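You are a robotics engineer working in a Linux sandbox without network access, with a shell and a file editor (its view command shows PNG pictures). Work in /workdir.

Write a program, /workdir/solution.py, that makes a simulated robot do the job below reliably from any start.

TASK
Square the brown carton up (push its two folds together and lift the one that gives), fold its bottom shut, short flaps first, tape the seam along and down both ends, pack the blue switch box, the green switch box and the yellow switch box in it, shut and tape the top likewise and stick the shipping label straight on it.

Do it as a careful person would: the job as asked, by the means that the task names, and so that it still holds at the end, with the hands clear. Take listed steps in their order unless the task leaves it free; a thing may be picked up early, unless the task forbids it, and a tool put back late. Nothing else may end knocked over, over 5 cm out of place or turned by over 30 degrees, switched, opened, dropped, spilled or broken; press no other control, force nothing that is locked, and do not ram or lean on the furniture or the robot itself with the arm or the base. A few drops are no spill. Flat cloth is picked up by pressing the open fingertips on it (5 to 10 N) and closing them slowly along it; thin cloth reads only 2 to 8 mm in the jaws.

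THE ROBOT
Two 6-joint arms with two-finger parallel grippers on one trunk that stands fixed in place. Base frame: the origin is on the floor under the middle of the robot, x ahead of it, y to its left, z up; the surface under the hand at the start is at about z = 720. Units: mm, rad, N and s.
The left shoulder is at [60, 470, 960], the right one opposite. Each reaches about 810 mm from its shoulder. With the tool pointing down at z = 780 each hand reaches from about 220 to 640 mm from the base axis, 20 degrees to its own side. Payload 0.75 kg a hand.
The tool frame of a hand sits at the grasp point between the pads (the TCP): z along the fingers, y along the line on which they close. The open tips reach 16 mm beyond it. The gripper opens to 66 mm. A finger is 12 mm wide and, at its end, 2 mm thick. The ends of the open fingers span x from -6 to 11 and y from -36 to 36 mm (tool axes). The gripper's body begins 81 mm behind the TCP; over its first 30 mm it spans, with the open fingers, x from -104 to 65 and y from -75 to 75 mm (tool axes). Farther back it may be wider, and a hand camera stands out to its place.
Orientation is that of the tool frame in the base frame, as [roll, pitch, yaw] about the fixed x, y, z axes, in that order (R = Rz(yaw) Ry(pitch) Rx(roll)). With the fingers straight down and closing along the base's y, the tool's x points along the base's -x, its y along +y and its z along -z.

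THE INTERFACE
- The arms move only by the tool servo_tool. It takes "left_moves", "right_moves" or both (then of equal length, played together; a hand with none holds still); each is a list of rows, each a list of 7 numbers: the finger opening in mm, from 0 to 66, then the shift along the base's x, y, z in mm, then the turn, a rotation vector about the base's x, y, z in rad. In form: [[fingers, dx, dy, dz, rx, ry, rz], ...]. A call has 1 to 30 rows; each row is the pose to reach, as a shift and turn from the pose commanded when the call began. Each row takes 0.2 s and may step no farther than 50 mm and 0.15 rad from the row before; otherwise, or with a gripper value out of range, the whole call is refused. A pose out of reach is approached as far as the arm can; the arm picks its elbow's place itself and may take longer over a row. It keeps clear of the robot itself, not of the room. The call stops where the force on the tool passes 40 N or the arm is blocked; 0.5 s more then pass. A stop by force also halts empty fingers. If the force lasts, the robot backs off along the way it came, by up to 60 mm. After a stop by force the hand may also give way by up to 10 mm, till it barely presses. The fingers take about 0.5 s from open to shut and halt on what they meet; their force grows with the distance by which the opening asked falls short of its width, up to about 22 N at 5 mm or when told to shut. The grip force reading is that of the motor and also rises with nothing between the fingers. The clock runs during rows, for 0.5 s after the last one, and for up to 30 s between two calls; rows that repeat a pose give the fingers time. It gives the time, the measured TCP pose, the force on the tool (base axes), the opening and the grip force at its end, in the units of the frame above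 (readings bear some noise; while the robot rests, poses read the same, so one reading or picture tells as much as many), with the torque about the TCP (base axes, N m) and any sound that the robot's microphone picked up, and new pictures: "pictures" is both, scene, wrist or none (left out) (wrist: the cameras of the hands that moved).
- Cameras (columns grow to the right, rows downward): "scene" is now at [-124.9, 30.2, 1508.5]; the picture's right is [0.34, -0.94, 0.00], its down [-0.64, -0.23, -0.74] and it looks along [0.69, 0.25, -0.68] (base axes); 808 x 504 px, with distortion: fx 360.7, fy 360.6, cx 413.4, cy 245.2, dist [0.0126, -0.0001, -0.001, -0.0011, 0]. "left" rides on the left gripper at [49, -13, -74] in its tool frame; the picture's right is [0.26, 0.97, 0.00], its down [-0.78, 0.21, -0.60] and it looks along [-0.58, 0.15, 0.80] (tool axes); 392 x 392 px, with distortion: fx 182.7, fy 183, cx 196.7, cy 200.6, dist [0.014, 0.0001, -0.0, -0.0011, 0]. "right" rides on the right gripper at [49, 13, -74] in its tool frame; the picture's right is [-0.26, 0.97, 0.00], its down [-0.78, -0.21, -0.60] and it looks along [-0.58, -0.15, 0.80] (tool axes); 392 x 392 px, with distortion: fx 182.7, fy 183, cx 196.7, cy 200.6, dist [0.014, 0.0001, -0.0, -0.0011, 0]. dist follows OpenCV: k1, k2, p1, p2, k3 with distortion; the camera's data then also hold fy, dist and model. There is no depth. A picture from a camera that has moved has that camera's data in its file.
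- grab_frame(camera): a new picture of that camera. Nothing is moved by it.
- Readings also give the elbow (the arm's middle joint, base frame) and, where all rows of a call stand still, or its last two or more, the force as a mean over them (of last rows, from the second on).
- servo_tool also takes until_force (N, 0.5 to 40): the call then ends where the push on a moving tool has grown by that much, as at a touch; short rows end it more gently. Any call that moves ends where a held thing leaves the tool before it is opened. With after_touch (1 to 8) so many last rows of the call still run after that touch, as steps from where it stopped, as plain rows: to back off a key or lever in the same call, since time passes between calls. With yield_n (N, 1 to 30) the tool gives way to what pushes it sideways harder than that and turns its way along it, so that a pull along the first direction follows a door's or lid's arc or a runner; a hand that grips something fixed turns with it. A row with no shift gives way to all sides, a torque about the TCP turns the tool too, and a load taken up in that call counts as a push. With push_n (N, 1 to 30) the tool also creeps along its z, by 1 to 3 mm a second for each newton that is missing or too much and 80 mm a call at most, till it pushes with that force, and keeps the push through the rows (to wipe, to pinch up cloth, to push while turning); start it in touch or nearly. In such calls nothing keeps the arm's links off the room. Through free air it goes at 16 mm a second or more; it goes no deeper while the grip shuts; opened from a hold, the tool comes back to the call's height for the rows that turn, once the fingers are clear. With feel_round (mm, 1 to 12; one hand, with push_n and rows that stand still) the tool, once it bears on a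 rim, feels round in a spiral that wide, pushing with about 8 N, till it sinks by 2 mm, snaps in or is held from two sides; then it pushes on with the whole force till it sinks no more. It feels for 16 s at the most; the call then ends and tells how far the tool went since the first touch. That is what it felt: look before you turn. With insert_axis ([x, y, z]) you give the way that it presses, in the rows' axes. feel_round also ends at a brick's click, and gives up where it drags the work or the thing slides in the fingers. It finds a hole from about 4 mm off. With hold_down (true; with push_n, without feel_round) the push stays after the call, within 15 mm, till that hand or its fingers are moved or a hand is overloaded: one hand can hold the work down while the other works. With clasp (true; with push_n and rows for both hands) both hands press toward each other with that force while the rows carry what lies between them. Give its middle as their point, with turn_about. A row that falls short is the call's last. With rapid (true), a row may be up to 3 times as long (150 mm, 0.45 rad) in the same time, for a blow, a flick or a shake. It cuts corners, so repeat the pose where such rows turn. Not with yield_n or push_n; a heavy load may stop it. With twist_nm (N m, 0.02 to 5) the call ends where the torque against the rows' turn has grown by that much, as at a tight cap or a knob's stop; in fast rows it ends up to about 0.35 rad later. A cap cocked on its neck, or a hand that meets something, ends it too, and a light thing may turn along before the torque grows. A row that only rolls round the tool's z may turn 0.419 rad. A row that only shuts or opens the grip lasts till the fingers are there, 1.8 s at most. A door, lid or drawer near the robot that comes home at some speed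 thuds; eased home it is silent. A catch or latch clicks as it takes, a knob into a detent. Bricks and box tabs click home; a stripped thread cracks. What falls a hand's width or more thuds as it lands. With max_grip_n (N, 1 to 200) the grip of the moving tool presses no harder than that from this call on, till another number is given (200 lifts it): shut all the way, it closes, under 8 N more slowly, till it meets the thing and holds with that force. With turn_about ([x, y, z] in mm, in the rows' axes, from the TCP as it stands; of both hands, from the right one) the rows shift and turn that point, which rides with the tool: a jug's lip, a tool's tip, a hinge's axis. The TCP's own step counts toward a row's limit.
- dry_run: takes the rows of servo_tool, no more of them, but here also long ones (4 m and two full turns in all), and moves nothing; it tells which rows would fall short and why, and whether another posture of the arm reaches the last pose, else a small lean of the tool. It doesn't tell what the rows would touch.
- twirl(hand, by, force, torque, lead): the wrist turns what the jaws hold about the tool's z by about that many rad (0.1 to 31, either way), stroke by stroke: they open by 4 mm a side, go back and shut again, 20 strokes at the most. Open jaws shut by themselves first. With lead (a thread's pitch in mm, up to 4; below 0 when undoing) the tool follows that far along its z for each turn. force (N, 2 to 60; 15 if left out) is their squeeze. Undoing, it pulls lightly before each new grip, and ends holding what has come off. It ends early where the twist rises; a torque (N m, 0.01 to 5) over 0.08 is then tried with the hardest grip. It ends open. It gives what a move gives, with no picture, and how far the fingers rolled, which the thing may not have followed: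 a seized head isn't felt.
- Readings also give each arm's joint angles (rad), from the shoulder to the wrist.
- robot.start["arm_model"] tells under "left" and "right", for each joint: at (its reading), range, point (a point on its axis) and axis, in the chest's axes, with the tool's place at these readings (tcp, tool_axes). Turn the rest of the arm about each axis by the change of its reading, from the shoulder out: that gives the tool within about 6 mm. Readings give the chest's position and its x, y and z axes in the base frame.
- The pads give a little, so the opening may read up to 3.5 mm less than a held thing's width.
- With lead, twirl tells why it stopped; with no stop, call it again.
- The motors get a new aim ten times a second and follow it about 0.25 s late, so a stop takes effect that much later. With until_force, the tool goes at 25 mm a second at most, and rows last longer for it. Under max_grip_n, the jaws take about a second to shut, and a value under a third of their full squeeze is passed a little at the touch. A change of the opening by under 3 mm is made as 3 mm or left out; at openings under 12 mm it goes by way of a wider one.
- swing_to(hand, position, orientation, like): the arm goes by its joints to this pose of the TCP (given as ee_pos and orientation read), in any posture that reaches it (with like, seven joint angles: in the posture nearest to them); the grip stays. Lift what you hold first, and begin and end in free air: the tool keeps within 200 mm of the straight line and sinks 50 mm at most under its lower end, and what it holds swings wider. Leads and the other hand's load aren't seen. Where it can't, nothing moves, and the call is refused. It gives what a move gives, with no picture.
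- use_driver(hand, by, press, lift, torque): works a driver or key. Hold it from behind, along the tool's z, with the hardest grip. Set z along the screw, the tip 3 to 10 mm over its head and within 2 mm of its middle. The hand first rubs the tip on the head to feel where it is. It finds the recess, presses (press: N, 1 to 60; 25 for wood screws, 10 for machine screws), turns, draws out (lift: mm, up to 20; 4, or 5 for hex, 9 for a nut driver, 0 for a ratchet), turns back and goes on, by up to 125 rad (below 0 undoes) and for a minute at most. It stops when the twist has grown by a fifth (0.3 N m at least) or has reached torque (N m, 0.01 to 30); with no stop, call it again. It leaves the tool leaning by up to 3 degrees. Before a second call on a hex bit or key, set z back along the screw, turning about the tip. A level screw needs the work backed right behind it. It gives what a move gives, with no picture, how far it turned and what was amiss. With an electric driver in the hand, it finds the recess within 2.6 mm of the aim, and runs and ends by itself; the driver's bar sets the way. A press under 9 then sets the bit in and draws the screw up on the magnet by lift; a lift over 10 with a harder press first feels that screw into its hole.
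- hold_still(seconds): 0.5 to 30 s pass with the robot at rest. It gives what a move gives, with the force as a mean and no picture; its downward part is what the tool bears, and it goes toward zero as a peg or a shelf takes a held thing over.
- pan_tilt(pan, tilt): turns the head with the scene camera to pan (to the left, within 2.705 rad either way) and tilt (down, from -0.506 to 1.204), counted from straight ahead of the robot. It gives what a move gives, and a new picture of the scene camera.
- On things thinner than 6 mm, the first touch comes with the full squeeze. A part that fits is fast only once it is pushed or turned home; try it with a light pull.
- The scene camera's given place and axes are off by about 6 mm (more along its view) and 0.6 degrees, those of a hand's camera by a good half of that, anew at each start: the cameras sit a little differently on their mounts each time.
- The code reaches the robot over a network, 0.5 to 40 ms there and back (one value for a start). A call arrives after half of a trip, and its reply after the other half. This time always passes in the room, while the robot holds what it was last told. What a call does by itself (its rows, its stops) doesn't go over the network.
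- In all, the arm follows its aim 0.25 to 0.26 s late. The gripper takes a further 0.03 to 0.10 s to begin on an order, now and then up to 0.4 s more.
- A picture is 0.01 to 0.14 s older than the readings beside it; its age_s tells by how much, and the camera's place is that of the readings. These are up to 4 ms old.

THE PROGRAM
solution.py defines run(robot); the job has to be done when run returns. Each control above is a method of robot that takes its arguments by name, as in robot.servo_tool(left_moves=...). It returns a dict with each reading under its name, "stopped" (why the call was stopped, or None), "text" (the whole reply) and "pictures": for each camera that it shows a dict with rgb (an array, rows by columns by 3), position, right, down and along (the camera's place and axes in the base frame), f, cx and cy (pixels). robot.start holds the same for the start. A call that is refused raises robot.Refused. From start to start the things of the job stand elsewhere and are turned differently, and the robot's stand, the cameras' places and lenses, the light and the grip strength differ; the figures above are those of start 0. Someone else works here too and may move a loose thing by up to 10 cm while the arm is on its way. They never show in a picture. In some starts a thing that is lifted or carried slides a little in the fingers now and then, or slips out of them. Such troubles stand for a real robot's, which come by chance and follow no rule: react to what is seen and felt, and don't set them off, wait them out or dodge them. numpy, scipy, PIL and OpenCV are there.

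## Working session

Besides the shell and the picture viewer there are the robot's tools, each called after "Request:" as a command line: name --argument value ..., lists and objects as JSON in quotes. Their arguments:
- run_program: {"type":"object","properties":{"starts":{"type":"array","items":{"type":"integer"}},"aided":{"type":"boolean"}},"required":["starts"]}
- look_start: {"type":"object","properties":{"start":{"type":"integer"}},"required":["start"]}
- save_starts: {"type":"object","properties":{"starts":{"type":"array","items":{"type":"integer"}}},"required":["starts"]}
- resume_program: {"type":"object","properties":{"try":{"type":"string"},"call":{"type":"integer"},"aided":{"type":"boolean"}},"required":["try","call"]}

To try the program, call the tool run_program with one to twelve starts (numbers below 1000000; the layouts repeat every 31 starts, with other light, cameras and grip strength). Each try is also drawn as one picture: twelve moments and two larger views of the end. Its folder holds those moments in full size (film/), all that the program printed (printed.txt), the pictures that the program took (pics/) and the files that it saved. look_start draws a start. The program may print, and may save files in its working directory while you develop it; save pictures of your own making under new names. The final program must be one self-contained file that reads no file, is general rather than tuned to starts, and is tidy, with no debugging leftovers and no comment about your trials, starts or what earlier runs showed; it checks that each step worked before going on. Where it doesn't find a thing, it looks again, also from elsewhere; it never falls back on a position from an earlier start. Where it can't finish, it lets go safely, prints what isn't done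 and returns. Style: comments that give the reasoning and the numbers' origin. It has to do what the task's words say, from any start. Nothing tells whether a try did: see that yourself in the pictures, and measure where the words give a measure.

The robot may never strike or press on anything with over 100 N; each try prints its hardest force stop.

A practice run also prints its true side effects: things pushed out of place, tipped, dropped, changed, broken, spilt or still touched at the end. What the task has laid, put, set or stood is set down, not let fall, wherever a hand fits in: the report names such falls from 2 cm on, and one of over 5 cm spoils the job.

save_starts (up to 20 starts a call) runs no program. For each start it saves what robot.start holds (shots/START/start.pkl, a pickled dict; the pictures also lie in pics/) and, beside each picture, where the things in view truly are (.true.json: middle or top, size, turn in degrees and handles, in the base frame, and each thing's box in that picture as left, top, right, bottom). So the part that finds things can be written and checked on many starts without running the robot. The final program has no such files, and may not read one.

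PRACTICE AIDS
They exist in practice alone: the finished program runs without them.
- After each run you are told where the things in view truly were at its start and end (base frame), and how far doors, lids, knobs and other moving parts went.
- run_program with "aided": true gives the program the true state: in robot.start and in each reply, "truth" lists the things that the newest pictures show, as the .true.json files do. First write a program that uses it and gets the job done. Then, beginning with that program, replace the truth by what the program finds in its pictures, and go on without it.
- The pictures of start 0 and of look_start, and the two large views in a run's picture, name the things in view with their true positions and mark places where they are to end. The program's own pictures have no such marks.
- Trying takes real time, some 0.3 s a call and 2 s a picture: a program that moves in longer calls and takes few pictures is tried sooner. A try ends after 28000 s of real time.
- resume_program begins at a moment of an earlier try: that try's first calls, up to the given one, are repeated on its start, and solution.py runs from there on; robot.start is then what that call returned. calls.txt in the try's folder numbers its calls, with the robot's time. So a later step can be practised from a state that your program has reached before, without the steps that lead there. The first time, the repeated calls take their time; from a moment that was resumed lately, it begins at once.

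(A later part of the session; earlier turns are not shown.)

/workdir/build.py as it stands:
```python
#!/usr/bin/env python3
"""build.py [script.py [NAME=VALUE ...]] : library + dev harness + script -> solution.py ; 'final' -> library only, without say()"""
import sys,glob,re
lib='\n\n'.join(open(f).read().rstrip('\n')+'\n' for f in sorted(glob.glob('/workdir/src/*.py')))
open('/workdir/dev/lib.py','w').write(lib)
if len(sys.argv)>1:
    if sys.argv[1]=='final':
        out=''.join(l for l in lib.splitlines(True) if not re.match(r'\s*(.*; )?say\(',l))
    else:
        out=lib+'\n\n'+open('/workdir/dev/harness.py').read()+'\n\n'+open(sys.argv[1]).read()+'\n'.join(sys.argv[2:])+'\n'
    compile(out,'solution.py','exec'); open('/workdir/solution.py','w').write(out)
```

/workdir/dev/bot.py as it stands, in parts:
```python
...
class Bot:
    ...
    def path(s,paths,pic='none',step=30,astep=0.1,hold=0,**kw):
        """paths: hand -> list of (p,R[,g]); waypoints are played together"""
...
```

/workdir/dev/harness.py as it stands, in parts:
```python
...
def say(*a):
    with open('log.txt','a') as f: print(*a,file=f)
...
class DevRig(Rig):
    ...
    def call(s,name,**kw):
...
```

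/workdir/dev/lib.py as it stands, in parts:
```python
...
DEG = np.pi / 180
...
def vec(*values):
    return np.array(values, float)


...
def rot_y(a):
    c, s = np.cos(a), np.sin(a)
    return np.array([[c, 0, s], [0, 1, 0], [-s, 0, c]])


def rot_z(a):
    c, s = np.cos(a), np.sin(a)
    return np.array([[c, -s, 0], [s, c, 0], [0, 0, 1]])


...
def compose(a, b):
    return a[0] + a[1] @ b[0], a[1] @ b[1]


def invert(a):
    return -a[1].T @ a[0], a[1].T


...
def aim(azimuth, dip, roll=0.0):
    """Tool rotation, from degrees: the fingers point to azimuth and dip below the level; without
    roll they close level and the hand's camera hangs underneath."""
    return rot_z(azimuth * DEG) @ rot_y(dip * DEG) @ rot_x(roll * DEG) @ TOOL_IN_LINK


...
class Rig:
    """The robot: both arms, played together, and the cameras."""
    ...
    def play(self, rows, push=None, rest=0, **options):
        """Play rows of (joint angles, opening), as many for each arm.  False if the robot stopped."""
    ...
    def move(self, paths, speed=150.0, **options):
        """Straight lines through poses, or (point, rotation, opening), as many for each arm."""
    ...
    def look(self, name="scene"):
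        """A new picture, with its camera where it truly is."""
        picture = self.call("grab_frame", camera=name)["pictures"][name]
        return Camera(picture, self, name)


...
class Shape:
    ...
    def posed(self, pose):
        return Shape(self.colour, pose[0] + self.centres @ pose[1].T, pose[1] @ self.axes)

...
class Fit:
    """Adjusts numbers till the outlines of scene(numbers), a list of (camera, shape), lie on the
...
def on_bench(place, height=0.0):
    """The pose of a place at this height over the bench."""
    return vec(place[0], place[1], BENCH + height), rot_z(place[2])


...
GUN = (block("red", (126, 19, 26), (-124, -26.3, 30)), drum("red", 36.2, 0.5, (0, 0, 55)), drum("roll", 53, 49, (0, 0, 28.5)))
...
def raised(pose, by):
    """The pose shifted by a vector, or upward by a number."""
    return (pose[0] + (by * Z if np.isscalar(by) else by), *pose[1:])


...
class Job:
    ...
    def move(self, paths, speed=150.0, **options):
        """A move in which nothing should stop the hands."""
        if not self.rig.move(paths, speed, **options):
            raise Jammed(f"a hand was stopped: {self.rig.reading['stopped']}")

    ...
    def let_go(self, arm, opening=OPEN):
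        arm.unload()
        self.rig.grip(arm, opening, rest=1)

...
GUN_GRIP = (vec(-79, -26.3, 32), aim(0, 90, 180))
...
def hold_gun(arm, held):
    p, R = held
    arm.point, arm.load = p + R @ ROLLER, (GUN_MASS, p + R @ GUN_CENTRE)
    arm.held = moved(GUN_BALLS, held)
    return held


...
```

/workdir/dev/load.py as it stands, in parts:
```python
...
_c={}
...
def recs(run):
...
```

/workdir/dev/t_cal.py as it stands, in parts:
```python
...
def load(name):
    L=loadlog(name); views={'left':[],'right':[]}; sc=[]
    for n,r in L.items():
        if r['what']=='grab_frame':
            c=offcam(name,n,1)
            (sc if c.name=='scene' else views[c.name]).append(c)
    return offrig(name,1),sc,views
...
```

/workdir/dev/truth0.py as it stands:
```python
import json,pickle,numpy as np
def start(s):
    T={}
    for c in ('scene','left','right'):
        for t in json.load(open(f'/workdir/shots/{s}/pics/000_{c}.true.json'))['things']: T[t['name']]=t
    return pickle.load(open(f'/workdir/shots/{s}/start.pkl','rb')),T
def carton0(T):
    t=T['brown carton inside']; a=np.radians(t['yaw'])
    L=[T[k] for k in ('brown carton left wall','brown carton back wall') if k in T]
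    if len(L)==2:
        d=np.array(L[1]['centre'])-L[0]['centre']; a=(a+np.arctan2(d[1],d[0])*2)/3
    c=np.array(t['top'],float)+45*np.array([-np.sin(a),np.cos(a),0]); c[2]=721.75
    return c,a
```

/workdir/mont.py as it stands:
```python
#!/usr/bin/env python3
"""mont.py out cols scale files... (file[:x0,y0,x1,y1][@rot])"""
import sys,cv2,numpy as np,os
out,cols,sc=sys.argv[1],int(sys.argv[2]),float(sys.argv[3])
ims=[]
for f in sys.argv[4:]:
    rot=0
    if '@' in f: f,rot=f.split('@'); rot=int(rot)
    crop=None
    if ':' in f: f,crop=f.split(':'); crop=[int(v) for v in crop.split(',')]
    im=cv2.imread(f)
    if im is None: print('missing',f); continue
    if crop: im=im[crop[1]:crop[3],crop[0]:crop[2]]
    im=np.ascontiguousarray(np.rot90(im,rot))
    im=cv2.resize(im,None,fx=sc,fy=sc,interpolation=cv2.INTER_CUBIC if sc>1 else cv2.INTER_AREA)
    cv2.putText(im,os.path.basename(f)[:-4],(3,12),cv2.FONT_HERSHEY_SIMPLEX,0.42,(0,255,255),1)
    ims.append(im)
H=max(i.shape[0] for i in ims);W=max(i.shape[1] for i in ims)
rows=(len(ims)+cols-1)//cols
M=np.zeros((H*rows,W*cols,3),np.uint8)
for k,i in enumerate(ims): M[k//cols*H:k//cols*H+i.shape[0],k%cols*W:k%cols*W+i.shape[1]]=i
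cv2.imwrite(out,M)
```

```bash
cd /workdir; cat src/c_vision.py | sed -n 1,205p
```

```text
# ----------------------------------------------------------------------------------------------
# Seeing.  Things are sets of blocks of known size; their outlines are fitted to colour edges.
# ----------------------------------------------------------------------------------------------
# Colour as (log R/G, log G/B), which shading hardly changes, and its spread over lights and cameras.
HUES = {"carton": ((0.22, 0.37), 0.13), "blue": ((-0.62, -0.68), 0.38), "green": ((-0.95, 0.62), 0.42),
        "yellow": ((0.22, 1.3), 0.5), "red": ((1.0, 0.12), 0.38), "roll": ((0.42, 0.72), 0.2)}


class Camera:
    """A picture and where it was taken from."""

    def __init__(self, picture, rig, name):
        self.name, self.rgb, self.maps = name, picture["rgb"], {}
        self.focal, self.centre = vec(picture["f"], picture["fy"]), vec(picture["cx"], picture["cy"])
        self.lens = np.array(picture["dist"], float)
        u, _, v = np.linalg.svd(np.column_stack([picture["right"], picture["down"], picture["along"]]))
        self.given = (np.array(picture["position"], float), u @ v)
        if name == "scene":
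            self.place(rig.head)
        else:
            arm = getattr(rig, name)
            self.joints = arm.read()
            self.in_tool = compose(invert(forward(name, self.joints)), self.given)
            self.place(arm.mount, arm.offset)

    def place(self, error, offset=None):
        """Put the camera where these errors of its mount and of the arm's joints have it."""
        p, R = self.given if offset is None else self.in_tool
        self.p, self.R = p + error[:3], from_rotvec(error[3:]) @ R
        if offset is not None:
            self.p, self.R = compose(forward(self.name, self.joints + offset), (self.p, self.R))
        return self

    def _distort(self, xy):
        x, y, (k1, k2, p1, p2, k3) = xy[..., 0], xy[..., 1], self.lens
        r2 = np.minimum(x * x + y * y, 9)
        gain = 1 + r2 * (k1 + r2 * (k2 + r2 * k3))
        return np.stack([x * gain + 2 * p1 * x * y + p2 * (r2 + 2 * x * x),
                         y * gain + 2 * p2 * x * y + p1 * (r2 + 2 * y * y)], -1)

    def project(self, points):
        local = (np.asarray(points, float) - self.p) @ self.R
        return self._distort(local[..., :2] / np.maximum(local[..., 2:], 1e-3)) * self.focal + self.centre

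    def rays(self, pixels):
        wanted = (np.asarray(pixels, float) - self.centre) / self.focal
        xy = wanted
        for _ in range(4):
            xy = xy + wanted - self._distort(xy)
        return np.concatenate([xy, np.ones_like(xy[..., :1])], -1) @ self.R.T

    def shows(self, pixels, rim=3):
        size = vec(*self.rgb.shape[1::-1])
        return ((pixels >= rim) & (pixels <= size - 1 - rim)).all(-1)

    def map(self, name):
        """Brightness ("light"), or how like a named colour each pixel is, from 0 to 1."""
        if name not in self.maps:
            if name == "light":
                result = self.rgb.max(2)
            elif name == "white":          # measured against the brightest patches in view
                light = cv2.GaussianBlur(self.rgb.min(2).astype(np.float32), (0, 0), 0.6)
                result = np.clip(light / np.percentile(light, 90), 0, 1.2)
            elif name == "votes":          # for brown or against; black, the robot in the way, has none
                result = (2 * np.clip(1.3 * self.map("carton"), 0, 1) - 1) * (self.map("light") > 80)
            elif name == "hue":
                logs = np.log(cv2.GaussianBlur(self.rgb.astype(np.float32), (0, 0), 0.6) + 8)
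                result = logs[..., :2] - logs[..., 1:]
            else:
                hue, spread = HUES[name]
                away = self.map("hue") - np.float32(hue)
                if name == "yellow":           # only too little blue sets it apart from brown
                    away = np.dstack([2.5 * away[..., 0], np.minimum(away[..., 1], 0)])
                result = np.clip(1.2 - np.linalg.norm(away, axis=-1) / (2 * spread), 0, 1)
            self.maps[name] = result.astype(np.float32)
        return self.maps[name]

    def sample(self, name, pixels):
        pixels = np.clip(pixels, -10, 2000).astype(np.float32)
        flat = pixels.ndim == 2
        values = cv2.remap(self.map(name), pixels[None] if flat else pixels, None, cv2.INTER_LINEAR)
        return values[0] if flat else values

    def at(self, name, points):
        return self.sample(name, self.project(points))


class Shape:
    """Blocks of one colour: centres, and axes as columns that are half a side long."""

    def __init__(self, colour, centres, axes):
        self.colour, self.centres, self.axes = colour, np.array(centres, float), np.array(axes, float)

    def posed(self, pose):
        return Shape(self.colour, pose[0] + self.centres @ pose[1].T, pose[1] @ self.axes)

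    def points(self, block, local):
        return self.centres[block] + np.einsum("nij,nj->ni", self.axes[block], local)

    def depth(self, origin, rays):
        """How far along each ray the shape is met; infinite where it is missed."""
        back = np.linalg.inv(self.axes)
        start = np.einsum("nij,nj->ni", back, origin - self.centres)
        way = np.einsum("nij,mj->mni", back, rays)
        way = np.where(np.abs(way) < 1e-12, 1e-12, way)
        a, b = (-1 - start) / way, (1 - start) / way
        enter, leave = np.minimum(a, b).max(-1), np.maximum(a, b).min(-1)
        return np.where((enter < leave) & (enter > 0), enter, np.inf).min(1)

    def distance(self, points):
        """From each point to the nearest block; below 0 inside it."""
        half = np.linalg.norm(self.axes, axis=1)
        local = np.einsum("nij,...ni->...nj", self.axes / half[:, None], points[..., None, :] - self.centres)
        beyond = np.abs(local) - half
        return (np.linalg.norm(np.maximum(beyond, 0), axis=-1) + np.minimum(beyond.max(-1), 0)).min(-1)

    def outline(self, camera, spacing=8.0):
        """Points of the outline in the picture: their block, place in it, pixel and outward normal."""
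        blocks, places, tangents = [], [], []
        eyes = np.linalg.solve(self.axes, (camera.p - self.centres)[..., None])[..., 0]
        for n, eye in enumerate(eyes):
            for k, i, j in ((0, 1, 2), (1, 2, 0), (2, 0, 1)):
                half = norm(self.axes[n][:, k])
                count = int(2 * half / spacing)
                for si, sj in ((1, 1), (1, -1), (-1, 1), (-1, -1)):
                    if count and (si * eye[i] > 1) != (sj * eye[j] > 1):
                        local = np.empty((count, 3))
                        local[:, k], local[:, i], local[:, j] = (np.arange(count) + 0.5) / count * 2 - 1, si, sj
                        blocks += [n] * count
                        places.append(local)
                        tangents.append(np.tile(self.axes[n][:, k] / half, (count, 1)))
        blocks, places = np.array(blocks), np.vstack(places)
        points = self.points(blocks, places)
        pixels = camera.project(points)
        normals = (camera.project(points + np.vstack(tangents)) - pixels)[:, ::-1] * (1, -1)
        inward = camera.project(points + 0.01 * (self.centres[blocks] - points)) - pixels
        normals *= (-np.sign((inward * normals).sum(1)) / (np.linalg.norm(normals, axis=1) + 1e-9))[:, None]
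        keep = ((points - camera.p) @ camera.R[:, 2] > 20) & camera.shows(pixels)
        for out in (0.15, 2.5):            # an edge with more of the shape just beyond it shows no contrast
            keep[keep] = np.isinf(self.depth(camera.p, camera.rays(pixels[keep] + out * normals[keep])))
        return blocks[keep], places[keep], pixels[keep], normals[keep]


def block(colour, size, centre=(0, 0, 0)):
    return Shape(colour, [centre], [np.diag(size) / 2])


def joined(*shapes):
    return Shape("all", np.vstack([s.centres for s in shapes]), np.vstack([s.axes for s in shapes]))


def find_edges(camera, colour, pixels, normals, reach):
    """Along each normal, where the colour ends.  Ends against black are the arms in the way."""
    steps = np.arange(-reach - 3, reach + 3.01, 0.5)
    line = pixels[:, None] + normals[:, None] * steps[None, :, None]
    light, shown = camera.sample("light", line), camera.shows(line, 0)
    kernel = np.float32([[0.4, 0.6, 0.8, 1, 1, 1, 0, -1, -1, -1, -0.8, -0.6, -0.4]]) / 4.8
    drop = cv2.filter2D(camera.sample(colour, line), -1, kernel)[:, 6:-6]
    drop = drop * shown[:, 12:] * shown[:, :-12]
    if colour != "red":            # the red parts of the gun are rimmed with black
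        drop = drop * (light[:, 12:] > np.maximum(0.5 * light[:, :-12], 45))
    steps = steps[6:-6]
    best = np.argmax(drop * (1 - 0.4 * (steps / reach) ** 2), 1)
    inner, row = np.clip(best, 1, len(steps) - 2), np.arange(len(best))
    a, b, c = drop[row, inner - 1], drop[row, inner], drop[row, inner + 1]
    fine = np.clip(0.5 * (a - c) / np.minimum(a - 2 * b + c, -1e-6), -1, 1)
    return steps[inner] + 0.5 * fine, (b > 0.25) & (best == inner) & (a > 0) & (c > 0)


class Fit:
    """Adjusts numbers till the outlines of scene(numbers), a list of (camera, shape), lie on the
    pictures' edges.  `spread` is how far each number may well be from `prior`."""

    def __init__(self, scene, start, spread, reaches=(16, 10, 6, 4, 3), prior=None, spacing=8.0):
        x, spread = np.array(start, float), np.array(spread, float)
        prior = x.copy() if prior is None else np.array(prior, float)
        for reach in reaches:
            matches, self.expected = [], 0
            for camera, shape in scene(x):
                blocks, places, pixels, normals = shape.outline(camera, spacing)
                if len(pixels):
                    self.expected += len(pixels)
                    away, found = find_edges(camera, shape.colour, pixels, normals, reach)
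                    pixels = pixels + normals * away[:, None]
                    blocks, places, pixels, normals = blocks[found], places[found], pixels[found], normals[found]
                matches.append((blocks, places, pixels, normals))

            def misses(numbers):
                return np.concatenate([((camera.project(shape.points(b, local)) - pixels) * normals).sum(1)
                                       for (camera, shape), (b, local, pixels, normals) in zip(scene(numbers), matches)])

            miss = misses(x)
            slope = np.stack([(misses(x + step * 1e-3) - miss) * 1e3 for step in np.diag(spread)], 1)
            scale, change = max(reach / 5, 0.6), np.zeros(len(x))
            for round_ in range(8):        # false matches fade out by their weights
                weight = (1 + ((miss + slope @ change) / (scale * (3 if round_ < 2 else 1.5))) ** 2) ** -2 / (2 * scale) ** 2
                normal = slope.T @ (slope * weight[:, None]) + np.eye(len(x))
                change = -np.linalg.solve(normal, slope.T @ (weight * miss) + (x - prior) / spread)
            x = x + change * spread
        self.x, self.matches = x, matches
        self.doubt = np.sqrt(np.diag(np.linalg.inv(normal))) * spread
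        self.misses = miss + slope @ change
        self.hits = int((np.abs(self.misses) < 1.2).sum())
        self.share = self.hits / max(self.expected, 1)
        scene(x)
```

```bash
cd /workdir; python3 mont.py v/a.png 4 1 runs/082_start19/c202_right.png runs/082_start19/c203_right.png runs/082_start19/c215_right.png runs/082_start19/c216_right.png runs/082_start19/c228_right.png runs/082_start19/c229_right.png 2>&1 | tail -1; ls runs/082_start19 | grep -E "c(19|2[0-9])[0-9]_"; ls runs/082_start22 | grep -E "c1[12][0-9]_"; cat dev/load.py
```

```text
missing runs/082_start19/c228_right.png
c194_right.png
c195_scene.png
c197_right.png
c203_right.png
c204_scene.png
c216_right.png
c217_scene.png
c229_right.png
c230_scene.png
c239_right.png
c246_right.png
c251_scene.png
c118_right.png
c119_scene.png
c121_right.png
c126_right.png
c127_scene.png
import sys,pickle,glob; sys.path.insert(0,'/workdir/dev')
from lib import *
np.set_printoptions(suppress=True,precision=1,linewidth=200)
_c={}
import os
def rdir(run): return f'/workdir/runs/{run}' if os.path.isdir(f'/workdir/runs/{run}') else sorted(glob.glob(f'/workdir/runs/{run}*'))[0]
def recs(run):
    if run not in _c:
        o={}
        with open(rdir(run)+'/log.pkl','rb') as f:
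            while True:
                try: r=pickle.load(f); o[r['n']]=r
                except EOFError: break
        _c[run]=o
    return _c[run]
def rig_at(run,n):
    d=rdir(run); r=recs(run)[n]
    class B: start=r['reading']
    rig=Rig(B); arms,rig.head,rig.mem=pickle.load(open(f'{d}/state_{n:03d}.pkl','rb'))
    for a,s in zip(rig.arms,arms): a.__dict__.update(s)
    rig.truth={t['name'].replace('brown carton','c').replace(' switch box',''):dict(t,n=n) for t in r.get('truth') or []}; rig.n=n
    return rig
def cam_at(run,n):
    d=rdir(run); r=recs(run)[n]; rig=rig_at(run,n); (c,p),=r['cams'].items()
    cam=Camera(dict(p,rgb=cv2.imread(f'{d}/c{n:03d}_{c}.png')[:,:,::-1].copy()),rig,c); cam.rig=rig; return cam
def ortho(cam,pose,us,vs,h,sc=3,grid=20):
    U,V=np.meshgrid(np.arange(us[0],us[1],1/sc),np.arange(vs[1],vs[0],-1/sc))
    px=cam.project(pose[0]+np.stack([U,V,np.full_like(U,h)],-1)@pose[1].T).astype(np.float32)
    im=cv2.remap(np.ascontiguousarray(cam.rgb[:,:,::-1]),px,None,cv2.INTER_CUBIC)
    if grid:
        for u in range(int(np.ceil(us[0]/grid))*grid,us[1],grid):
            for v in range(int(np.ceil(vs[0]/grid))*grid,vs[1],grid): cv2.drawMarker(im,(int((u-us[0])*sc),int((vs[1]-v)*sc)),(0,255,255) if u==0 or v==0 else (255,255,0),cv2.MARKER_CROSS,5)
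    return im
def overlay(camera,shapes,sc=2,im=None,col=(255,0,255)):
    if im is None: im=cv2.resize(np.ascontiguousarray(camera.rgb[:,:,::-1]),None,fx=sc,fy=sc,interpolation=cv2.INTER_CUBIC)
    for sh in shapes:
        for u in sh.outline(camera,3)[2]: cv2.circle(im,tuple(int(v) for v in np.round((u+.5)*sc-.5)),0,col,-1)
    return im
def sheet(ims,cols,name='/workdir/v/b.png'):
    h=max(i.shape[0] for i in ims); w=max(i.shape[1] for i in ims); o=np.zeros((h*-(-len(ims)//cols),w*cols,3),np.uint8)
    for k,i in enumerate(ims): o[k//cols*h:k//cols*h+i.shape[0],k%cols*w:k%cols*w+i.shape[1]]=i
    cv2.imwrite(name,o)
```

```bash
cd /workdir; python3 mont.py v/a.png 4 1 runs/082_start22/c126_right.png runs/082_start19/c197_right.png runs/082_start19/c203_right.png runs/082_start19/c216_right.png runs/082_start19/c229_right.png runs/082_start19/c239_right.png runs/082_start19/c204_scene.png:400,100,792,492 runs/082_start19/c217_scene.png:400,100,792,492; sed -n 245,290p runs/082_start19/log.txt | cut -c1-170
```

```text
#237 run_tape.roll L 387 -149 910 e -2 -2 0 a1 F 2 -2 21 w66 | R 480 -355 1093 e -1 1 1 a1 F -0 1 -5 w22 |  
       (103.5, 16.75, 8) [101.   -0.4  18.3] [-1.4  0.3 -5.3] [ 1.3 -3.2  0.4] []
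   !238 right hand out of reach, approached as far as the arm can: row 5 (row 5: joint 6 at its end (1 is at the shoulder); short by 19.0 mm and 0.087 rad)
#238 run_tape.roll L 388 -150 913 e 0 0 0 a0 F -0 0 5 w66 | R 467 -328 1082 e 0 0 0 a0 F 0 -2 -2 w23 |  stopped in row 6 (right hand): the arm was blocked; the commanded 
   TROUBLE a hand was stopped: stopped in row 6 (right hand): the arm was blocked; the commanded pose is now the measured one
GAVE UP the right hand cannot reach [ 454. -333. 1151.]
   T#239 91 b 87 90 87 90 t 1 0 1 ? @ 407 -212 851 y-70 t90 
      gun [ 5.4  2.5 -6.6  2.8] 0.27 0.5 1.0480606731415636
#242 f.put_gun_back R 501 -628 763 e 3 1 9 a1 F 0 0 0 w22 |  
   tight 243 ave_off.put_gun_back r furn -11 arms 399 things 99
#243 f.put_gun_back R 500 -628 748 e 2 2 9 a1 F 1 0 -0 w22 |  
#244 un_back.let_go R 498 -627 746 e 1 2 7 a1 F 1 0 1 w50 |  
#245 _back.back_off R 487 -630 847 e 1 1 8 a2 F -0 0 -3 w50 |  
   T#246 92 b 83 90 83 90 t 1 0 1 ? @ 407 -210 851 y-70 t90 
   !248 left hand out of reach, approached as far as the arm can: row 14 (row 14: the arm can't take that pose from this posture; short by 38.0 mm and 0.105 rad)
   T#251 b 52 ? 52 87 t ? ? ? -0 @ ? y-75 t90 
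      blue 251 [632.0, -206.0, 743.0] 54.0 0
      green 251 [335.0, 62.0, 743.0] -1.0 0
      label feeder 249 [548.0, 20.0, 757.0] -92.0 0
      red tape gun 251 [531.0, -618.0, 749.0] 6.0 0
      shipping label 251 [522.0, 21.0, 795.0] -92.0 0
      yellow 251 [402.0, 139.0, 743.0] 8.0 0
calls 251 sim 507 real 896 cpu 86
```

View /workdir/v/a.png

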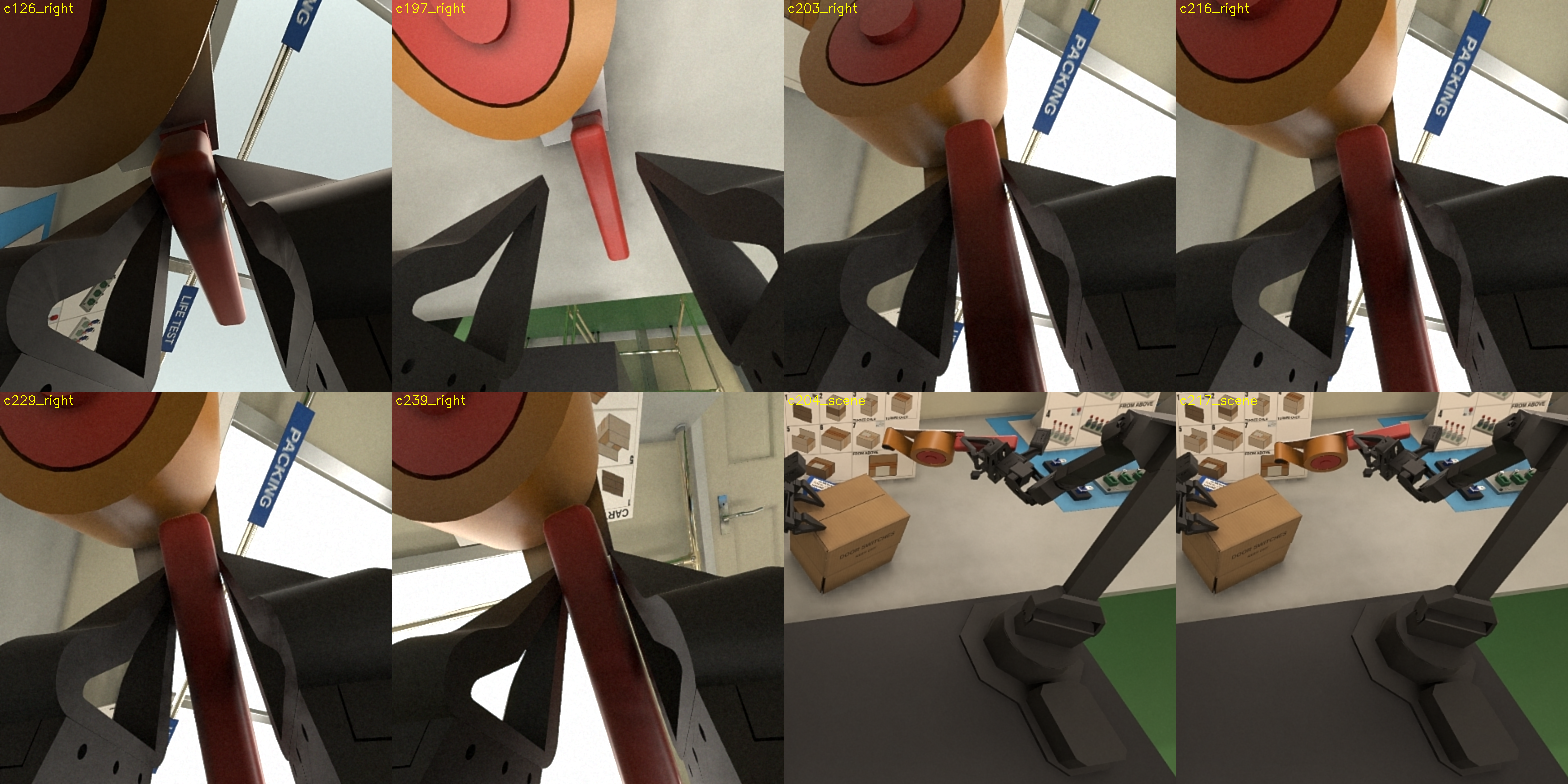

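```bash
cd /workdir; python3 build.py; cat > dev/t1.py <<'E'
from load import *
for run,ns in (('082_start19',range(198,206)),('082_start22',range(122,129))):
    for n in ns:
        r=recs(run)[n]; g=r['reading']
        print(run[-2:],n,r['what'],r['where'][-18:],'w',g['right_grip_width'],'gf',g['right_gripper_force'],'tq',g['right_ft_torque'],'q',np.round(g['right_joint angles'],2).tolist(), [ (t['centre'],t['yaw'],t['tilt']) for t in r.get('truth') or [] if 'gun' in t['name']])
import glob
for d in sorted(glob.glob('/workdir/runs/0[4-8]*')):
    run=d.split('/')[-1]
    try: R=recs(run)
    except Exception: continue
    v=[r['reading']['right_gripper_force'] for r in R.values() if 'reading' in r and 18<r['reading']['right_grip_width']<26 and r['reading']['right_gripper_force']>8]
    if len(v)>5: print(run,np.round(np.median(v),1),end=' | ')
E
cd dev; python3 t1.py
```

```text
19 198 servo_tool repeat.take_gun w 49.8 gf 0.0 tq [0.01, 0.11, 0.01] q [-0.39, 0.71, 0.0, 1.58, 0.09, 0.9, 2.78] [([527.0, -615.0, 749.0], 2.0, 0)]
19 199 servo_tool repeat.take_gun w 21.9 gf 21.0 tq [0.08, 0.18, 0.01] q [-0.39, 0.71, 0.0, 1.58, 0.09, 0.9, 2.78] [([527.0, -615.0, 749.0], 2.0, 0)]
19 200 servo_tool take_gun.back_off w 21.9 gf 21.6 tq [-0.14, 0.13, 0.0] q [-0.39, 0.51, 0.0, 1.54, 0.08, 1.14, 2.79] [([524.0, -615.0, 828.0], 2.0, 35)]
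19 201 servo_tool begin.travel w 21.9 gf 21.2 tq [-0.2, 0.23, -0.07] q [-0.67, 0.08, 0.0, 2.43, -1.01, -1.19, 1.55] [([477.0, -528.0, 980.0], 51.0, 118)]
19 202 servo_tool begin.travel w 21.9 gf 21.3 tq [-0.14, 0.13, 0.07] q [-0.46, 0.32, 0.0, 2.26, -0.79, -1.13, 1.41] [([550.0, -500.0, 937.0], 51.0, 118)]
19 203 grab_frame n_tape.gun_in_hand w 21.9 gf 21.3 tq [-0.14, 0.13, 0.07] q [-0.46, 0.32, 0.0, 2.26, -0.79, -1.13, 1.41] [([551.0, -500.0, 937.0], 51.0, 118)]
19 204 grab_frame one_pass.run_tape w 21.9 gf 21.3 tq [-0.14, 0.13, 0.07] q [-0.46, 0.32, 0.0, 2.26, -0.79, -1.13, 1.41] [([551.0, -501.0, 937.0], 51.0, 118)]
19 205 servo_tool one_pass.run_tape w 21.9 gf 20.9 tq [-0.15, 0.23, -0.01] q [-0.4, 0.36, 0.0, 2.29, -0.8, -1.15, 1.33] [([541.0, -466.0, 910.0], 55.0, 118)]
22 122 servo_tool repeat.take_gun w 50.0 gf 0.0 tq [0.0, 0.12, 0.02] q [0.01, 0.47, 0.0, 2.08, 0.05, 0.62, 2.79] [([446.0, -428.0, 749.0], 19.0, 0)]
22 123 servo_tool repeat.take_gun w 21.6 gf 33.3 tq [0.13, 0.37, 0.02] q [0.01, 0.48, 0.0, 2.08, 0.05, 0.62, 2.8] [([446.0, -428.0, 749.0], 19.0, 0)]
22 124 servo_tool take_gun.back_off w 21.6 gf 33.2 tq [-0.18, 0.16, 0.03] q [0.01, 0.22, 0.0, 2.03, 0.04, 0.92, 2.8] [([448.0, -428.0, 852.0], 19.0, 1)]
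22 125 servo_tool begin.travel w 21.6 gf 33.5 tq [-0.16, -0.04, -0.06] q [-0.42, 0.35, 0.0, 2.2, -0.85, -1.13, 1.38] [([530.0, -501.0, 932.0], 112.0, 90)]
22 126 grab_frame n_tape.gun_in_hand w 21.6 gf 33.5 tq [-0.16, -0.04, -0.06] q [-0.42, 0.35, 0.0, 2.2, -0.85, -1.13, 1.38] [([530.0, -500.0, 932.0], 112.0, 90)]
22 127 grab_frame one_pass.run_tape w 21.6 gf 33.5 tq [-0.16, -0.04, -0.06] q [-0.42, 0.35, 0.0, 2.2, -0.85, -1.13, 1.38] [([530.0, -500.0, 932.0], 112.0, 90)]
22 128 servo_tool one_pass.run_tape w 21.6 gf 33.2 tq [-0.18, -0.02, 0.01] q [-0.36, 0.39, 0.0, 2.26, -0.81, -1.18, 1.28] [([517.0, -470.0, 907.0], 115.0, 89)]
041_start1 32.6 | 042_start1 33.0 | 043_start1 33.0 | 044_start1 33.0 | 045_start1 33.1 | 046_start1 32.8 | 047_start1 32.9 | 060_start1 31.9 | 061_start1 33.0 | 062_start1 33.0 | 063_start1 33.0 | 064_start1 33.0 | 072_start1 33.0 | 075_start1 33.0 | 082_start19 21.1 | 082_start22 33.0 | 
```

```bash
cd /workdir/dev; cat > t2.py <<'E'
from load import *
import glob,collections
o=collections.defaultdict(lambda:collections.defaultdict(list))
for d in sorted(glob.glob('/workdir/runs/0*')):
    run=d.split('/')[-1]
    try: R=recs(run)
    except Exception: continue
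    for r in R.values():
        g=r.get('reading') or r
        for s in('left','right'):
            if s+'_gripper_force' in g and g[s+'_gripper_force']>5:
                w=g[s+'_grip_width']; o[run.split('start')[1]][s[0]+('0' if w<1.5 else '3' if w<8 else '22' if w<30 else '50')].append(g[s+'_gripper_force'])
    import load; load._c.clear()
for k,v in o.items(): print(k,{a:(round(float(np.median(b)),1),round(max(b),1),len(b)) for a,b in sorted(v.items())})
E
python3 t2.py; ls ../runs | sed 's/.*_//' | sort | uniq -c | tr '\n' ' '
```

```text
1 {'l0': (25.8, 33.6, 512), 'l3': (33.0, 33.6, 86), 'l50': (32.9, 33.3, 25), 'r0': (25.4, 26.7, 151), 'r22': (32.9, 33.8, 631), 'r3': (33.1, 33.7, 54), 'r50': (33.0, 33.5, 42)}
12 {'l0': (20.2, 21.2, 117), 'r0': (20.1, 21.1, 112), 'r50': (26.1, 26.8, 16)}
19 {'l0': (16.5, 17.2, 269), 'l3': (21.0, 21.4, 9), 'r0': (16.4, 17.2, 203), 'r22': (21.1, 21.7, 45), 'r3': (20.7, 21.0, 3), 'r50': (20.9, 21.3, 18)}
22 {'l0': (25.5, 33.6, 355), 'l3': (32.9, 33.7, 19), 'l50': (33.1, 33.7, 16), 'r0': (25.1, 26.6, 212), 'r22': (33.0, 33.7, 134), 'r3': (32.8, 33.2, 5), 'r50': (32.9, 33.4, 21)}
9 {'l0': (21.1, 21.9, 137), 'r0': (21.1, 21.7, 136), 'r3': (27.2, 27.5, 3), 'r50': (27.0, 27.4, 5)}
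     69 start1       1 start10       1 start11       3 start12       5 start15       1 start16       4 start19       1 start2       5 start22       1 start23       2 start26       1 start27       1 start28       1 start29       1 start3       1 start30       1 start7       4 start9 
```

```bash
cd /workdir; sed -n 1,200p src/a_geom.py | grep -n -A12 -E "^def aim|^JOINT_LOW|^TIP" | head -60; cat > dev/guntest.py <<'E'
SPY=()
def main(rig,job):
    arm=job.right
    def truth():
        t=rig.truth['red tape gun']; return t
    def place():
        t=truth(); a=t['yaw']*DEG
        return vec(*(vec(*t['centre'])[:2]-(rot_z(a)@vec(*OFF,0))[:2]),a)
    rig.look('right'); t=truth(); P=job.places['gun']; 
    P=Fit(lambda x: [(c, part.posed(on_bench(x))) for c in [rig.look('right')][:1] for part in GUN],P,(6,6,.1),(3,),spacing=5).x if 0 else P
    cam=rig.look('right'); P=Fit(lambda x: [(cam, part.posed(on_bench(x))) for part in GUN],P,(6,6,.1),(16,10,6,4,3),spacing=5).x
    for x,z,tilt in VARS:
        cam=rig.look('right'); P=Fit(lambda x: [(cam, part.posed(on_bench(x))) for part in GUN],P,(6,6,.1),(16,10,6,4,3),spacing=5).x
        grip=(vec(x,-26.3,z),rot_y(tilt*DEG)@aim(0,90,180))
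        g=compose(on_bench(P),grip)
        try:
            job.move({arm:[raised(g,50),raised(g,0)]},80,max_grip_n=200)
        except Failed as e: say('no',x,z,tilt,e); continue
        rig.grip(arm,0,rest=2); hold_gun(arm,invert(grip)); out=[]
        job.move({arm:[raised(g,35)]},40,rest=1); out.append((round(rig.reading['right_gripper_force']),truth()['tilt']))
        for f in (28,25,22,20,18,16,14,12,10):
            if f>rig.reading['right_gripper_force']: continue
            Rig.play(rig,{arm:[(arm.goal,0)]*4},max_grip_n=f); out.append((round(rig.reading['right_gripper_force']),truth()['tilt']))
            if truth()['tilt']>7: break
        say('RES',x,z,tilt,'w',arm.width,out)
        job.move({arm:[raised(g,1)]},40,rest=1); job.let_go(arm,46.)
        job.move({arm:[raised(g,50),raised(compose(on_bench(P),GUN_GRIP),50)]},100,max_grip_n=200)
VARS=[(-79,32,0),(-72,32,0),(-72,26,0),(-72,39,0),(-72,32,-15),(-70,32,-28)]
E
python3 - <<'E'
import sys; sys.path.insert(0,'/workdir/dev')
from lib import *
print(np.round(rot_y(-28*DEG)@aim(0,90,180),2))
E
python3 build.py dev/guntest.py; grep -n "^#12[0-3]" runs/082_start22/log.txt
```

```text
84:JOINT_LOW = vec(-3.054, -1.815, 0.035, -3.054, -1.833, -3.054)
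85-JOINT_HIGH = vec(3.054, 1.222, 3.107, 3.054, 2.199, 3.054)
86-TOOL_IN_LINK = np.array([[0, 0, 1.0], [0, 1, 0], [-1, 0, 0]])
87:TIP = vec(2.5, 0, 16)              # middle of the shut fingers' ends, tool frame
88-
89-
90:def aim(azimuth, dip, roll=0.0):
91-    """Tool rotation, from degrees: the fingers point to azimuth and dip below the level; without
92-    roll they close level and the hand's camera hangs underneath."""
93-    return rot_z(azimuth * DEG) @ rot_y(dip * DEG) @ rot_x(roll * DEG) @ TOOL_IN_LINK
94-
95-
96-def shoulder(side):
97-    return vec(60, 470 * SIDE[side], 960)
98-
99-
100-def chain(side, q):
101-    """TCP, tool rotation, and a point on and the direction of each joint's axis."""
102-    s, base = -SIDE[side], shoulder(side)
[[ 0.88  0.    0.47]
 [ 0.   -1.    0.  ]
 [ 0.47  0.   -0.88]]
96:#120 epeat.take_gun R 422 -454 786 e 1 1 -0 a0 F 0 -1 1 w50 |  
99:#122 epeat.take_gun R 420 -456 735 e -1 0 -1 a0 F 1 -0 2 w50 |  
100:#123 epeat.take_gun R 420 -456 734 e -1 0 -2 a0 F 1 -0 8 w22 |  
```

Request:
resume_program --try "082_start22" --call 120 --aided true

```text
start 22: the program ran to its end; ended at 318 s after 62 calls; force stops 0; side effects: ship carton back bottom is still touched; ship carton front bottom is still touched; picture: runs/083_start22/film.png
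truly, at the start (base frame, mm): brown carton middle [483.0, 10.0, 722.0], turned -99.0 degrees; blue switch box middle [287.0, 55.0, 743.0], turned -92.0 degrees; brown carton inside top [439.0, 17.0, 803.0], turned -99.0 degrees; green switch box middle [397.0, 218.0, 743.0], turned -6.0 degrees; yellow switch box middle [416.0, 320.0, 743.0], turned 11.0 degrees; shipping label middle [562.0, 293.0, 795.0], turned -105.0 degrees; brown carton left bottom flap middle [402.0, 53.0, 728.0], turned to 0.0 degrees (shut 90.0, open 0.0); brown carton front bottom flap middle [393.0, 24.0, 722.0], turned to 0.0 degrees (shut 90.0, open 0.0); label feeder middle [587.0, 287.0, 757.0], turned -105.0 degrees; brown carton back bottom flap middle [369.0, -134.0, 731.0], turned to 0.0 degrees (shut 90.0, open 0.0); brown carton left wall middle [488.0, 40.0, 728.0], turned to 2.0 degrees (shut 90.0, open 0.0); brown carton back wall middle [459.0, -148.0, 731.0], turned to 178.0 degrees (shut 90.0, open 0.0); brown carton left top flap middle [574.0, 27.0, 728.0], turned to 0.0 degrees (shut 90.0, open 0.0); brown carton front top flap middle [574.0, -4.0, 722.0], turned to 0.0 degrees (shut 90.0, open 0.0); brown carton back top flap middle [549.0, -162.0, 731.0], turned to 0.0 degrees (shut 90.0, open 0.0)
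truly, at the end (base frame, mm): brown carton middle [337.0, -243.0, 851.0], turned -68.0 degrees; blue switch box middle [287.0, 55.0, 743.0], turned -92.0 degrees; brown carton inside top [413.0, -212.0, 896.0], turned -68.0 degrees; green switch box middle [397.0, 218.0, 743.0], turned -6.0 degrees; yellow switch box middle [416.0, 320.0, 743.0], turned 11.0 degrees; shipping label middle [562.0, 293.0, 795.0], turned -105.0 degrees; brown carton left bottom flap middle [387.0, -144.0, 898.0], turned to 90.0 degrees (shut 90.0, open 0.0); brown carton left wall middle [370.0, -107.0, 851.0], turned to 91.1 degrees (shut 90.0, open 0.0); brown carton back bottom flap middle [450.0, -194.0, 902.0], turned to 90.3 degrees (shut 90.0, open 0.0); red tape gun middle [459.0, -431.0, 749.0], turned 19.0 degrees; brown carton front bottom flap middle [375.0, -228.0, 902.0], turned to 90.3 degrees (shut 90.0, open 0.0); brown carton right bottom flap middle [438.0, -277.0, 898.0], turned to 90.0 degrees (shut 90.0, open 0.0); brown carton right top flap middle [455.0, -314.0, 764.0], turned to -0.0 degrees (shut 90.0, open 0.0); brown carton left top flap middle [370.0, -107.0, 764.0], turned to 0.0 degrees (shut 90.0, open 0.0); brown carton front top flap middle [339.0, -242.0, 760.0], turned to 1.9 degrees (shut 90.0, open 0.0); blue door switch middle [527.0, -809.0, 738.0], turned -90.0 degrees
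truly, parts that move: brown carton left bottom flap turns from 90 (shut) to 0 (open) degrees: 0 at the start, 0 to 100 on the way, 90 at the end; brown carton front bottom flap turns from 90 (shut) to 0 (open) degrees: 0 at the start, 0 to 90.3 on the way, 90.3 at the end; brown carton back bottom flap turns from 90 (shut) to 0 (open) degrees: 0 at the start, -23.4 to 90.3 on the way, 90.3 at the end; brown carton left wall turns from 90 (shut) to 0 (open) degrees: 2 at the start, 2 to 135 on the way, 91.1 at the end; brown carton back wall turns from 90 (shut) to 0 (open) degrees: 178 at the start, 45 to 178 on the way, 88.9 at the end; brown carton left top flap turns from 90 (shut) to 0 (open) degrees: 0 at the start, 0 to 0 on the way, 0 at the end; brown carton front top flap turns from 90 (shut) to 0 (open) degrees: 0 at the start, -0.4 to 4 on the way, 1.9 at the end; brown carton back top flap turns from 90 (shut) to 0 (open) degrees: 0 at the start, -0.1 to 4.1 on the way, -0.1 at the end
```

```bash
cd /workdir; grep -E "RES|^no|Error|line" runs/083_start22/log.txt | cut -c1-200
```

```text
RES -79 32 0 w 21.6 [(34, 0), (33, 0), (34, 0), (20, 12)]
RES -72 32 0 w 21.6 [(33, 0), (33, 0), (33, 0), (21, 12)]
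RES -72 26 0 w 22.0 [(33, 0), (33, 0), (33, 1), (20, 13)]
RES -72 39 0 w 21.6 [(33, 0), (33, 0), (34, 0), (20, 13)]
RES -72 32 -15 w 21.6 [(33, 0), (33, 0), (33, 0), (20, 12)]
RES -70 32 -28 w 21.6 [(33, 1), (33, 1), (33, 1), (20, 12)]
```

```bash
cd /workdir; cat > dev/guntest.py <<'E'
SPY=()
def main(rig,job):
    arm=job.right
    truth=lambda: rig.truth['red tape gun']
    P=job.places['gun']
    for x,z,tilt in VARS:
        cam=rig.look('right'); P=Fit(lambda x: [(cam, part.posed(on_bench(x))) for part in GUN],P,(6,6,.1),(16,10,6,4,3),spacing=5).x
        grip=(vec(x,-26.3,z),rot_y(tilt*DEG)@aim(0,90,180))
        g=compose(on_bench(P),grip); out=[]
        try: job.move({arm:[raised(g,50),raised(g,0)]},80,max_grip_n=200)
        except Failed as e: say('no',x,z,tilt,e); continue
        for f in (200,18,15,12):
            rig.grip(arm,0,rest=6,max_grip_n=f); hold_gun(arm,invert(grip))
            job.move({arm:[raised(g,40)]},40,rest=1); out.append((round(rig.reading['right_gripper_force']),truth()['tilt']))
            rig.call('hold_still',seconds=3); out.append(truth()['tilt']); t=truth()['tilt']
            if f==200: rig.look('right')
            job.move({arm:[raised(g,1)]},40,rest=1); job.let_go(arm,46.)
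            if t>6: break
        say('RES',x,z,tilt,out)
        job.move({arm:[raised(g,50),raised(compose(on_bench(P),GUN_GRIP),50)]},100,max_grip_n=200)
VARS=[(-79,32,0),(-72,32,0),(-68,32,0),(-72,24,0),(-72,39,0),(-70,32,-15),(-68,30,-28)]
E
python3 build.py dev/guntest.py
```

```text
(no output)
```

Request:
resume_program --try "082_start19" --call 196 --aided true

```text
start 19: the program ran to its end; ended at 499 s after 58 calls; force stops 0; side effects: ship carton back bottom is still touched; ship carton front bottom is still touched; picture: runs/084_start19/film.png
truly, at the start (base frame, mm): brown carton middle [418.0, -219.0, 722.0], turned -100.0 degrees; blue switch box middle [342.0, -35.0, 743.0], turned 3.0 degrees; brown carton inside top [374.0, -212.0, 803.0], turned -100.0 degrees; green switch box middle [335.0, 62.0, 743.0], turned -1.0 degrees; yellow switch box middle [402.0, 139.0, 743.0], turned 8.0 degrees; shipping label middle [522.0, 21.0, 795.0], turned -92.0 degrees; brown carton back top flap middle [481.0, -392.0, 731.0], turned to 0.0 degrees (shut 90.0, open 0.0); brown carton back wall middle [391.0, -377.0, 731.0], turned to 178.0 degrees (shut 90.0, open 0.0); brown carton front top flap middle [508.0, -234.0, 722.0], turned to 0.0 degrees (shut 90.0, open 0.0); brown carton back bottom flap middle [301.0, -361.0, 731.0], turned to 0.0 degrees (shut 90.0, open 0.0); brown carton left top flap middle [509.0, -204.0, 728.0], turned to 0.0 degrees (shut 90.0, open 0.0); brown carton left wall middle [423.0, -189.0, 728.0], turned to 2.0 degrees (shut 90.0, open 0.0); label feeder middle [548.0, 20.0, 757.0], turned -92.0 degrees; brown carton front bottom flap middle [328.0, -204.0, 722.0], turned to 0.0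 degrees (shut 90.0, open 0.0); brown carton left bottom flap middle [337.0, -175.0, 728.0], turned to 0.0 degrees (shut 90.0, open 0.0); leaflet middle [772.0, -313.0, 853.0], turned -90.0 degrees
truly, at the end (base frame, mm): brown carton middle [331.0, -242.0, 851.0], turned -70.0 degrees; blue switch box middle [632.0, -206.0, 743.0], turned 54.0 degrees; brown carton inside top [407.0, -214.0, 896.0], turned -70.0 degrees; green switch box middle [335.0, 62.0, 743.0], turned -1.0 degrees; yellow switch box middle [402.0, 139.0, 743.0], turned 8.0 degrees; shipping label middle [522.0, 21.0, 795.0], turned -92.0 degrees; brown carton left bottom flap middle [383.0, -145.0, 898.0], turned to 90.0 degrees (shut 90.0, open 0.0); brown carton left wall middle [368.0, -107.0, 851.0], turned to 91.4 degrees (shut 90.0, open 0.0); brown carton back bottom flap middle [445.0, -196.0, 902.0], turned to 90.3 degrees (shut 90.0, open 0.0); red tape gun middle [563.0, -640.0, 749.0], turned 2.0 degrees; brown carton front bottom flap middle [369.0, -228.0, 902.0], turned to 90.3 degrees (shut 90.0, open 0.0); brown carton right bottom flap middle [430.0, -279.0, 898.0], turned to 90.0 degrees (shut 90.0, open 0.0); brown carton left top flap middle [368.0, -107.0, 764.0], turned to 0.0 degrees (shut 90.0, open 0.0); brown carton front top flap middle [331.0, -242.0, 760.0], turned to 1.2 degrees (shut 90.0, open 0.0); label feeder middle [548.0, 20.0, 757.0], turned -92.0 degrees; blue door switch middle [527.0, -1009.0, 738.0], turned -90.0 degrees
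truly, parts that move: brown carton back top flap turns from 90 (shut) to 0 (open) degrees: 0 at the start, 0 to 3.8 on the way, 1.4 at the end; brown carton back wall turns from 90 (shut) to 0 (open) degrees: 178 at the start, 45 to 178 on the way, 88.6 at the end; brown carton front top flap turns from 90 (shut) to 0 (open) degrees: 0 at the start, -1.1 to 4.5 on the way, 1.2 at the end; brown carton back bottom flap turns from 90 (shut) to 0 (open) degrees: 0 at the start, -21.3 to 90.3 on the way, 90.3 at the end; brown carton left top flap turns from 90 (shut) to 0 (open) degrees: 0 at the start, 0 to 0 on the way, 0 at the end; brown carton left wall turns from 90 (shut) to 0 (open) degrees: 2 at the start, 2 to 135 on the way, 91.4 at the end; brown carton front bottom flap turns from 90 (shut) to 0 (open) degrees: 0 at the start, 0 to 90.3 on the way, 90.3 at the end; brown carton left bottom flap turns from 90 (shut) to 0 (open) degrees: 0 at the start, 0 to 103.3 on the way, 90 at the end
```

```bash
cd /workdir; grep -E "RES|^no|Error|line" runs/084_start19/log.txt | cut -c1-200; python3 mont.py v/a.png 7 0.55 $(ls runs/084_start19/c*_right.png)
```

```text
RES -79 32 0 [(21, 13), 14]
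RES -72 32 0 [(21, 14), 15]
RES -68 32 0 [(21, 15), 15]
RES -72 24 0 [(21, 15), 15]
RES -72 39 0 [(21, 15), 15]
RES -70 32 -15 [(21, 15), 15]
", line 2367, in main
", line 1117, in move
", line 327, in move
", line 2323, in play
", line 289, in play
```

```bash
cd /workdir; tail -14 runs/084_start19/log.txt | cut -c1-140; python3 mont.py v/a.png 7 0.56 $(ls runs/084_start19/c*_right.png | tail -14); cd dev; cat lay.py | head -20; python3 - <<'E'
import json,glob
for s in range(31):
    f=glob.glob(f'/workdir/shots/{s}/pics/*scene*.true.json')
    if not f: continue
    d={}
    for g in glob.glob(f'/workdir/shots/{s}/pics/*.true.json'):
        j=json.load(open(g)); 
        for t in (j if isinstance(j,list) else j.get('things',[])): d[t['name']]=t
    t=d.get('red tape gun'); print(s,t and (t['centre'][:2],t['yaw']),end='; ')
E
```

```text
#251  R 513 -636 784 e 0 0 -2 a0 F -4 1 0 w46 |  
   T#252 91 b 90 90 90 ? t 1 0 1 ? @ 407 -212 851 y-70 t90 
   tight 253  r furn 16 arms 406 things -11
#253  R 549 -642 772 e 17 -6 34 a4 F -16 5 36 w46 |  
   tight 254  r furn 16 arms 412 things -14
#254  R 555 -629 771 e 23 7 33 a5 F -9 7 34 w0 |  
", line 2367, in main
", line 1117, in move
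", line 327, in move
", line 2323, in play
", line 289, in play
<run_path>.Jammed: the right hand has lost what it held

calls 255 sim 499 real 157 cpu 3
from load import *
from truth0 import start,carton0
GUNS=pickle.load(open('/workdir/dev/guns.pkl','rb'))
def layout(s):
    st,T=start(s)
    class B: start=st
    rig=Rig(B); job=Job(rig)
    for a in rig.arms: a.goal=PARKED.copy()
    c,a=carton0(T); cam=Camera(st['pictures']['scene'],rig,'scene')
    job.carton=Carton('lying',vec(c[0],c[1],a),FOLDED)
    W=[T[k]['centre'] for k in ('brown carton left wall','brown carton back wall') if k in T]
    # the lying frame's middle, from the front wall's (the truth's anchor)
    job.carton.place[:2]=c[:2]+level(a)[:2]*WIDTH/2
    for col in BOXES:
        t=T.get(col+' switch box')
        if t: job.places[col]=vec(*t['centre'][:2],t['yaw']*DEG)
    t=T['shipping label']; job.places['label']=vec(*t['centre'][:2],(t['yaw']+90)*DEG)
    g=T.get('red tape gun')
    if g: job.places['gun']=vec(*g['centre'][:2],g['yaw']*DEG)+vec(*(rot_z(g['yaw']*DEG)@vec(37,9,0))[:2],0)
    elif s in GUNS: job.places['gun']=GUNS[s]
0 None; 1 None; 2 None; 3 None; 4 ([510.0, -472.0], -9.0); 5 ([476.0, -518.0], 13.0); 6 None; 7 ([536.0, -582.0], -5.0); 8 ([412.0, -538.0], 6.0); 9 ([412.0, -538.0], 6.0); 10 ([427.0, -484.0], 8.0); 11 None; 12 ([427.0, -507.0], 0.0); 13 None; 14 None; 15 ([412.0, -488.0], 6.0); 16 None; 17 None; 18 ([531.0, -566.0], 33.0); 19 None; 20 ([466.0, -419.0], 19.0); 21 ([539.0, -451.0], 19.0); 22 None; 23 None; 24 ([412.0, -588.0], 6.0); 25 None; 26 None; 27 None; 28 None; 29 None; 30 None; 
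```

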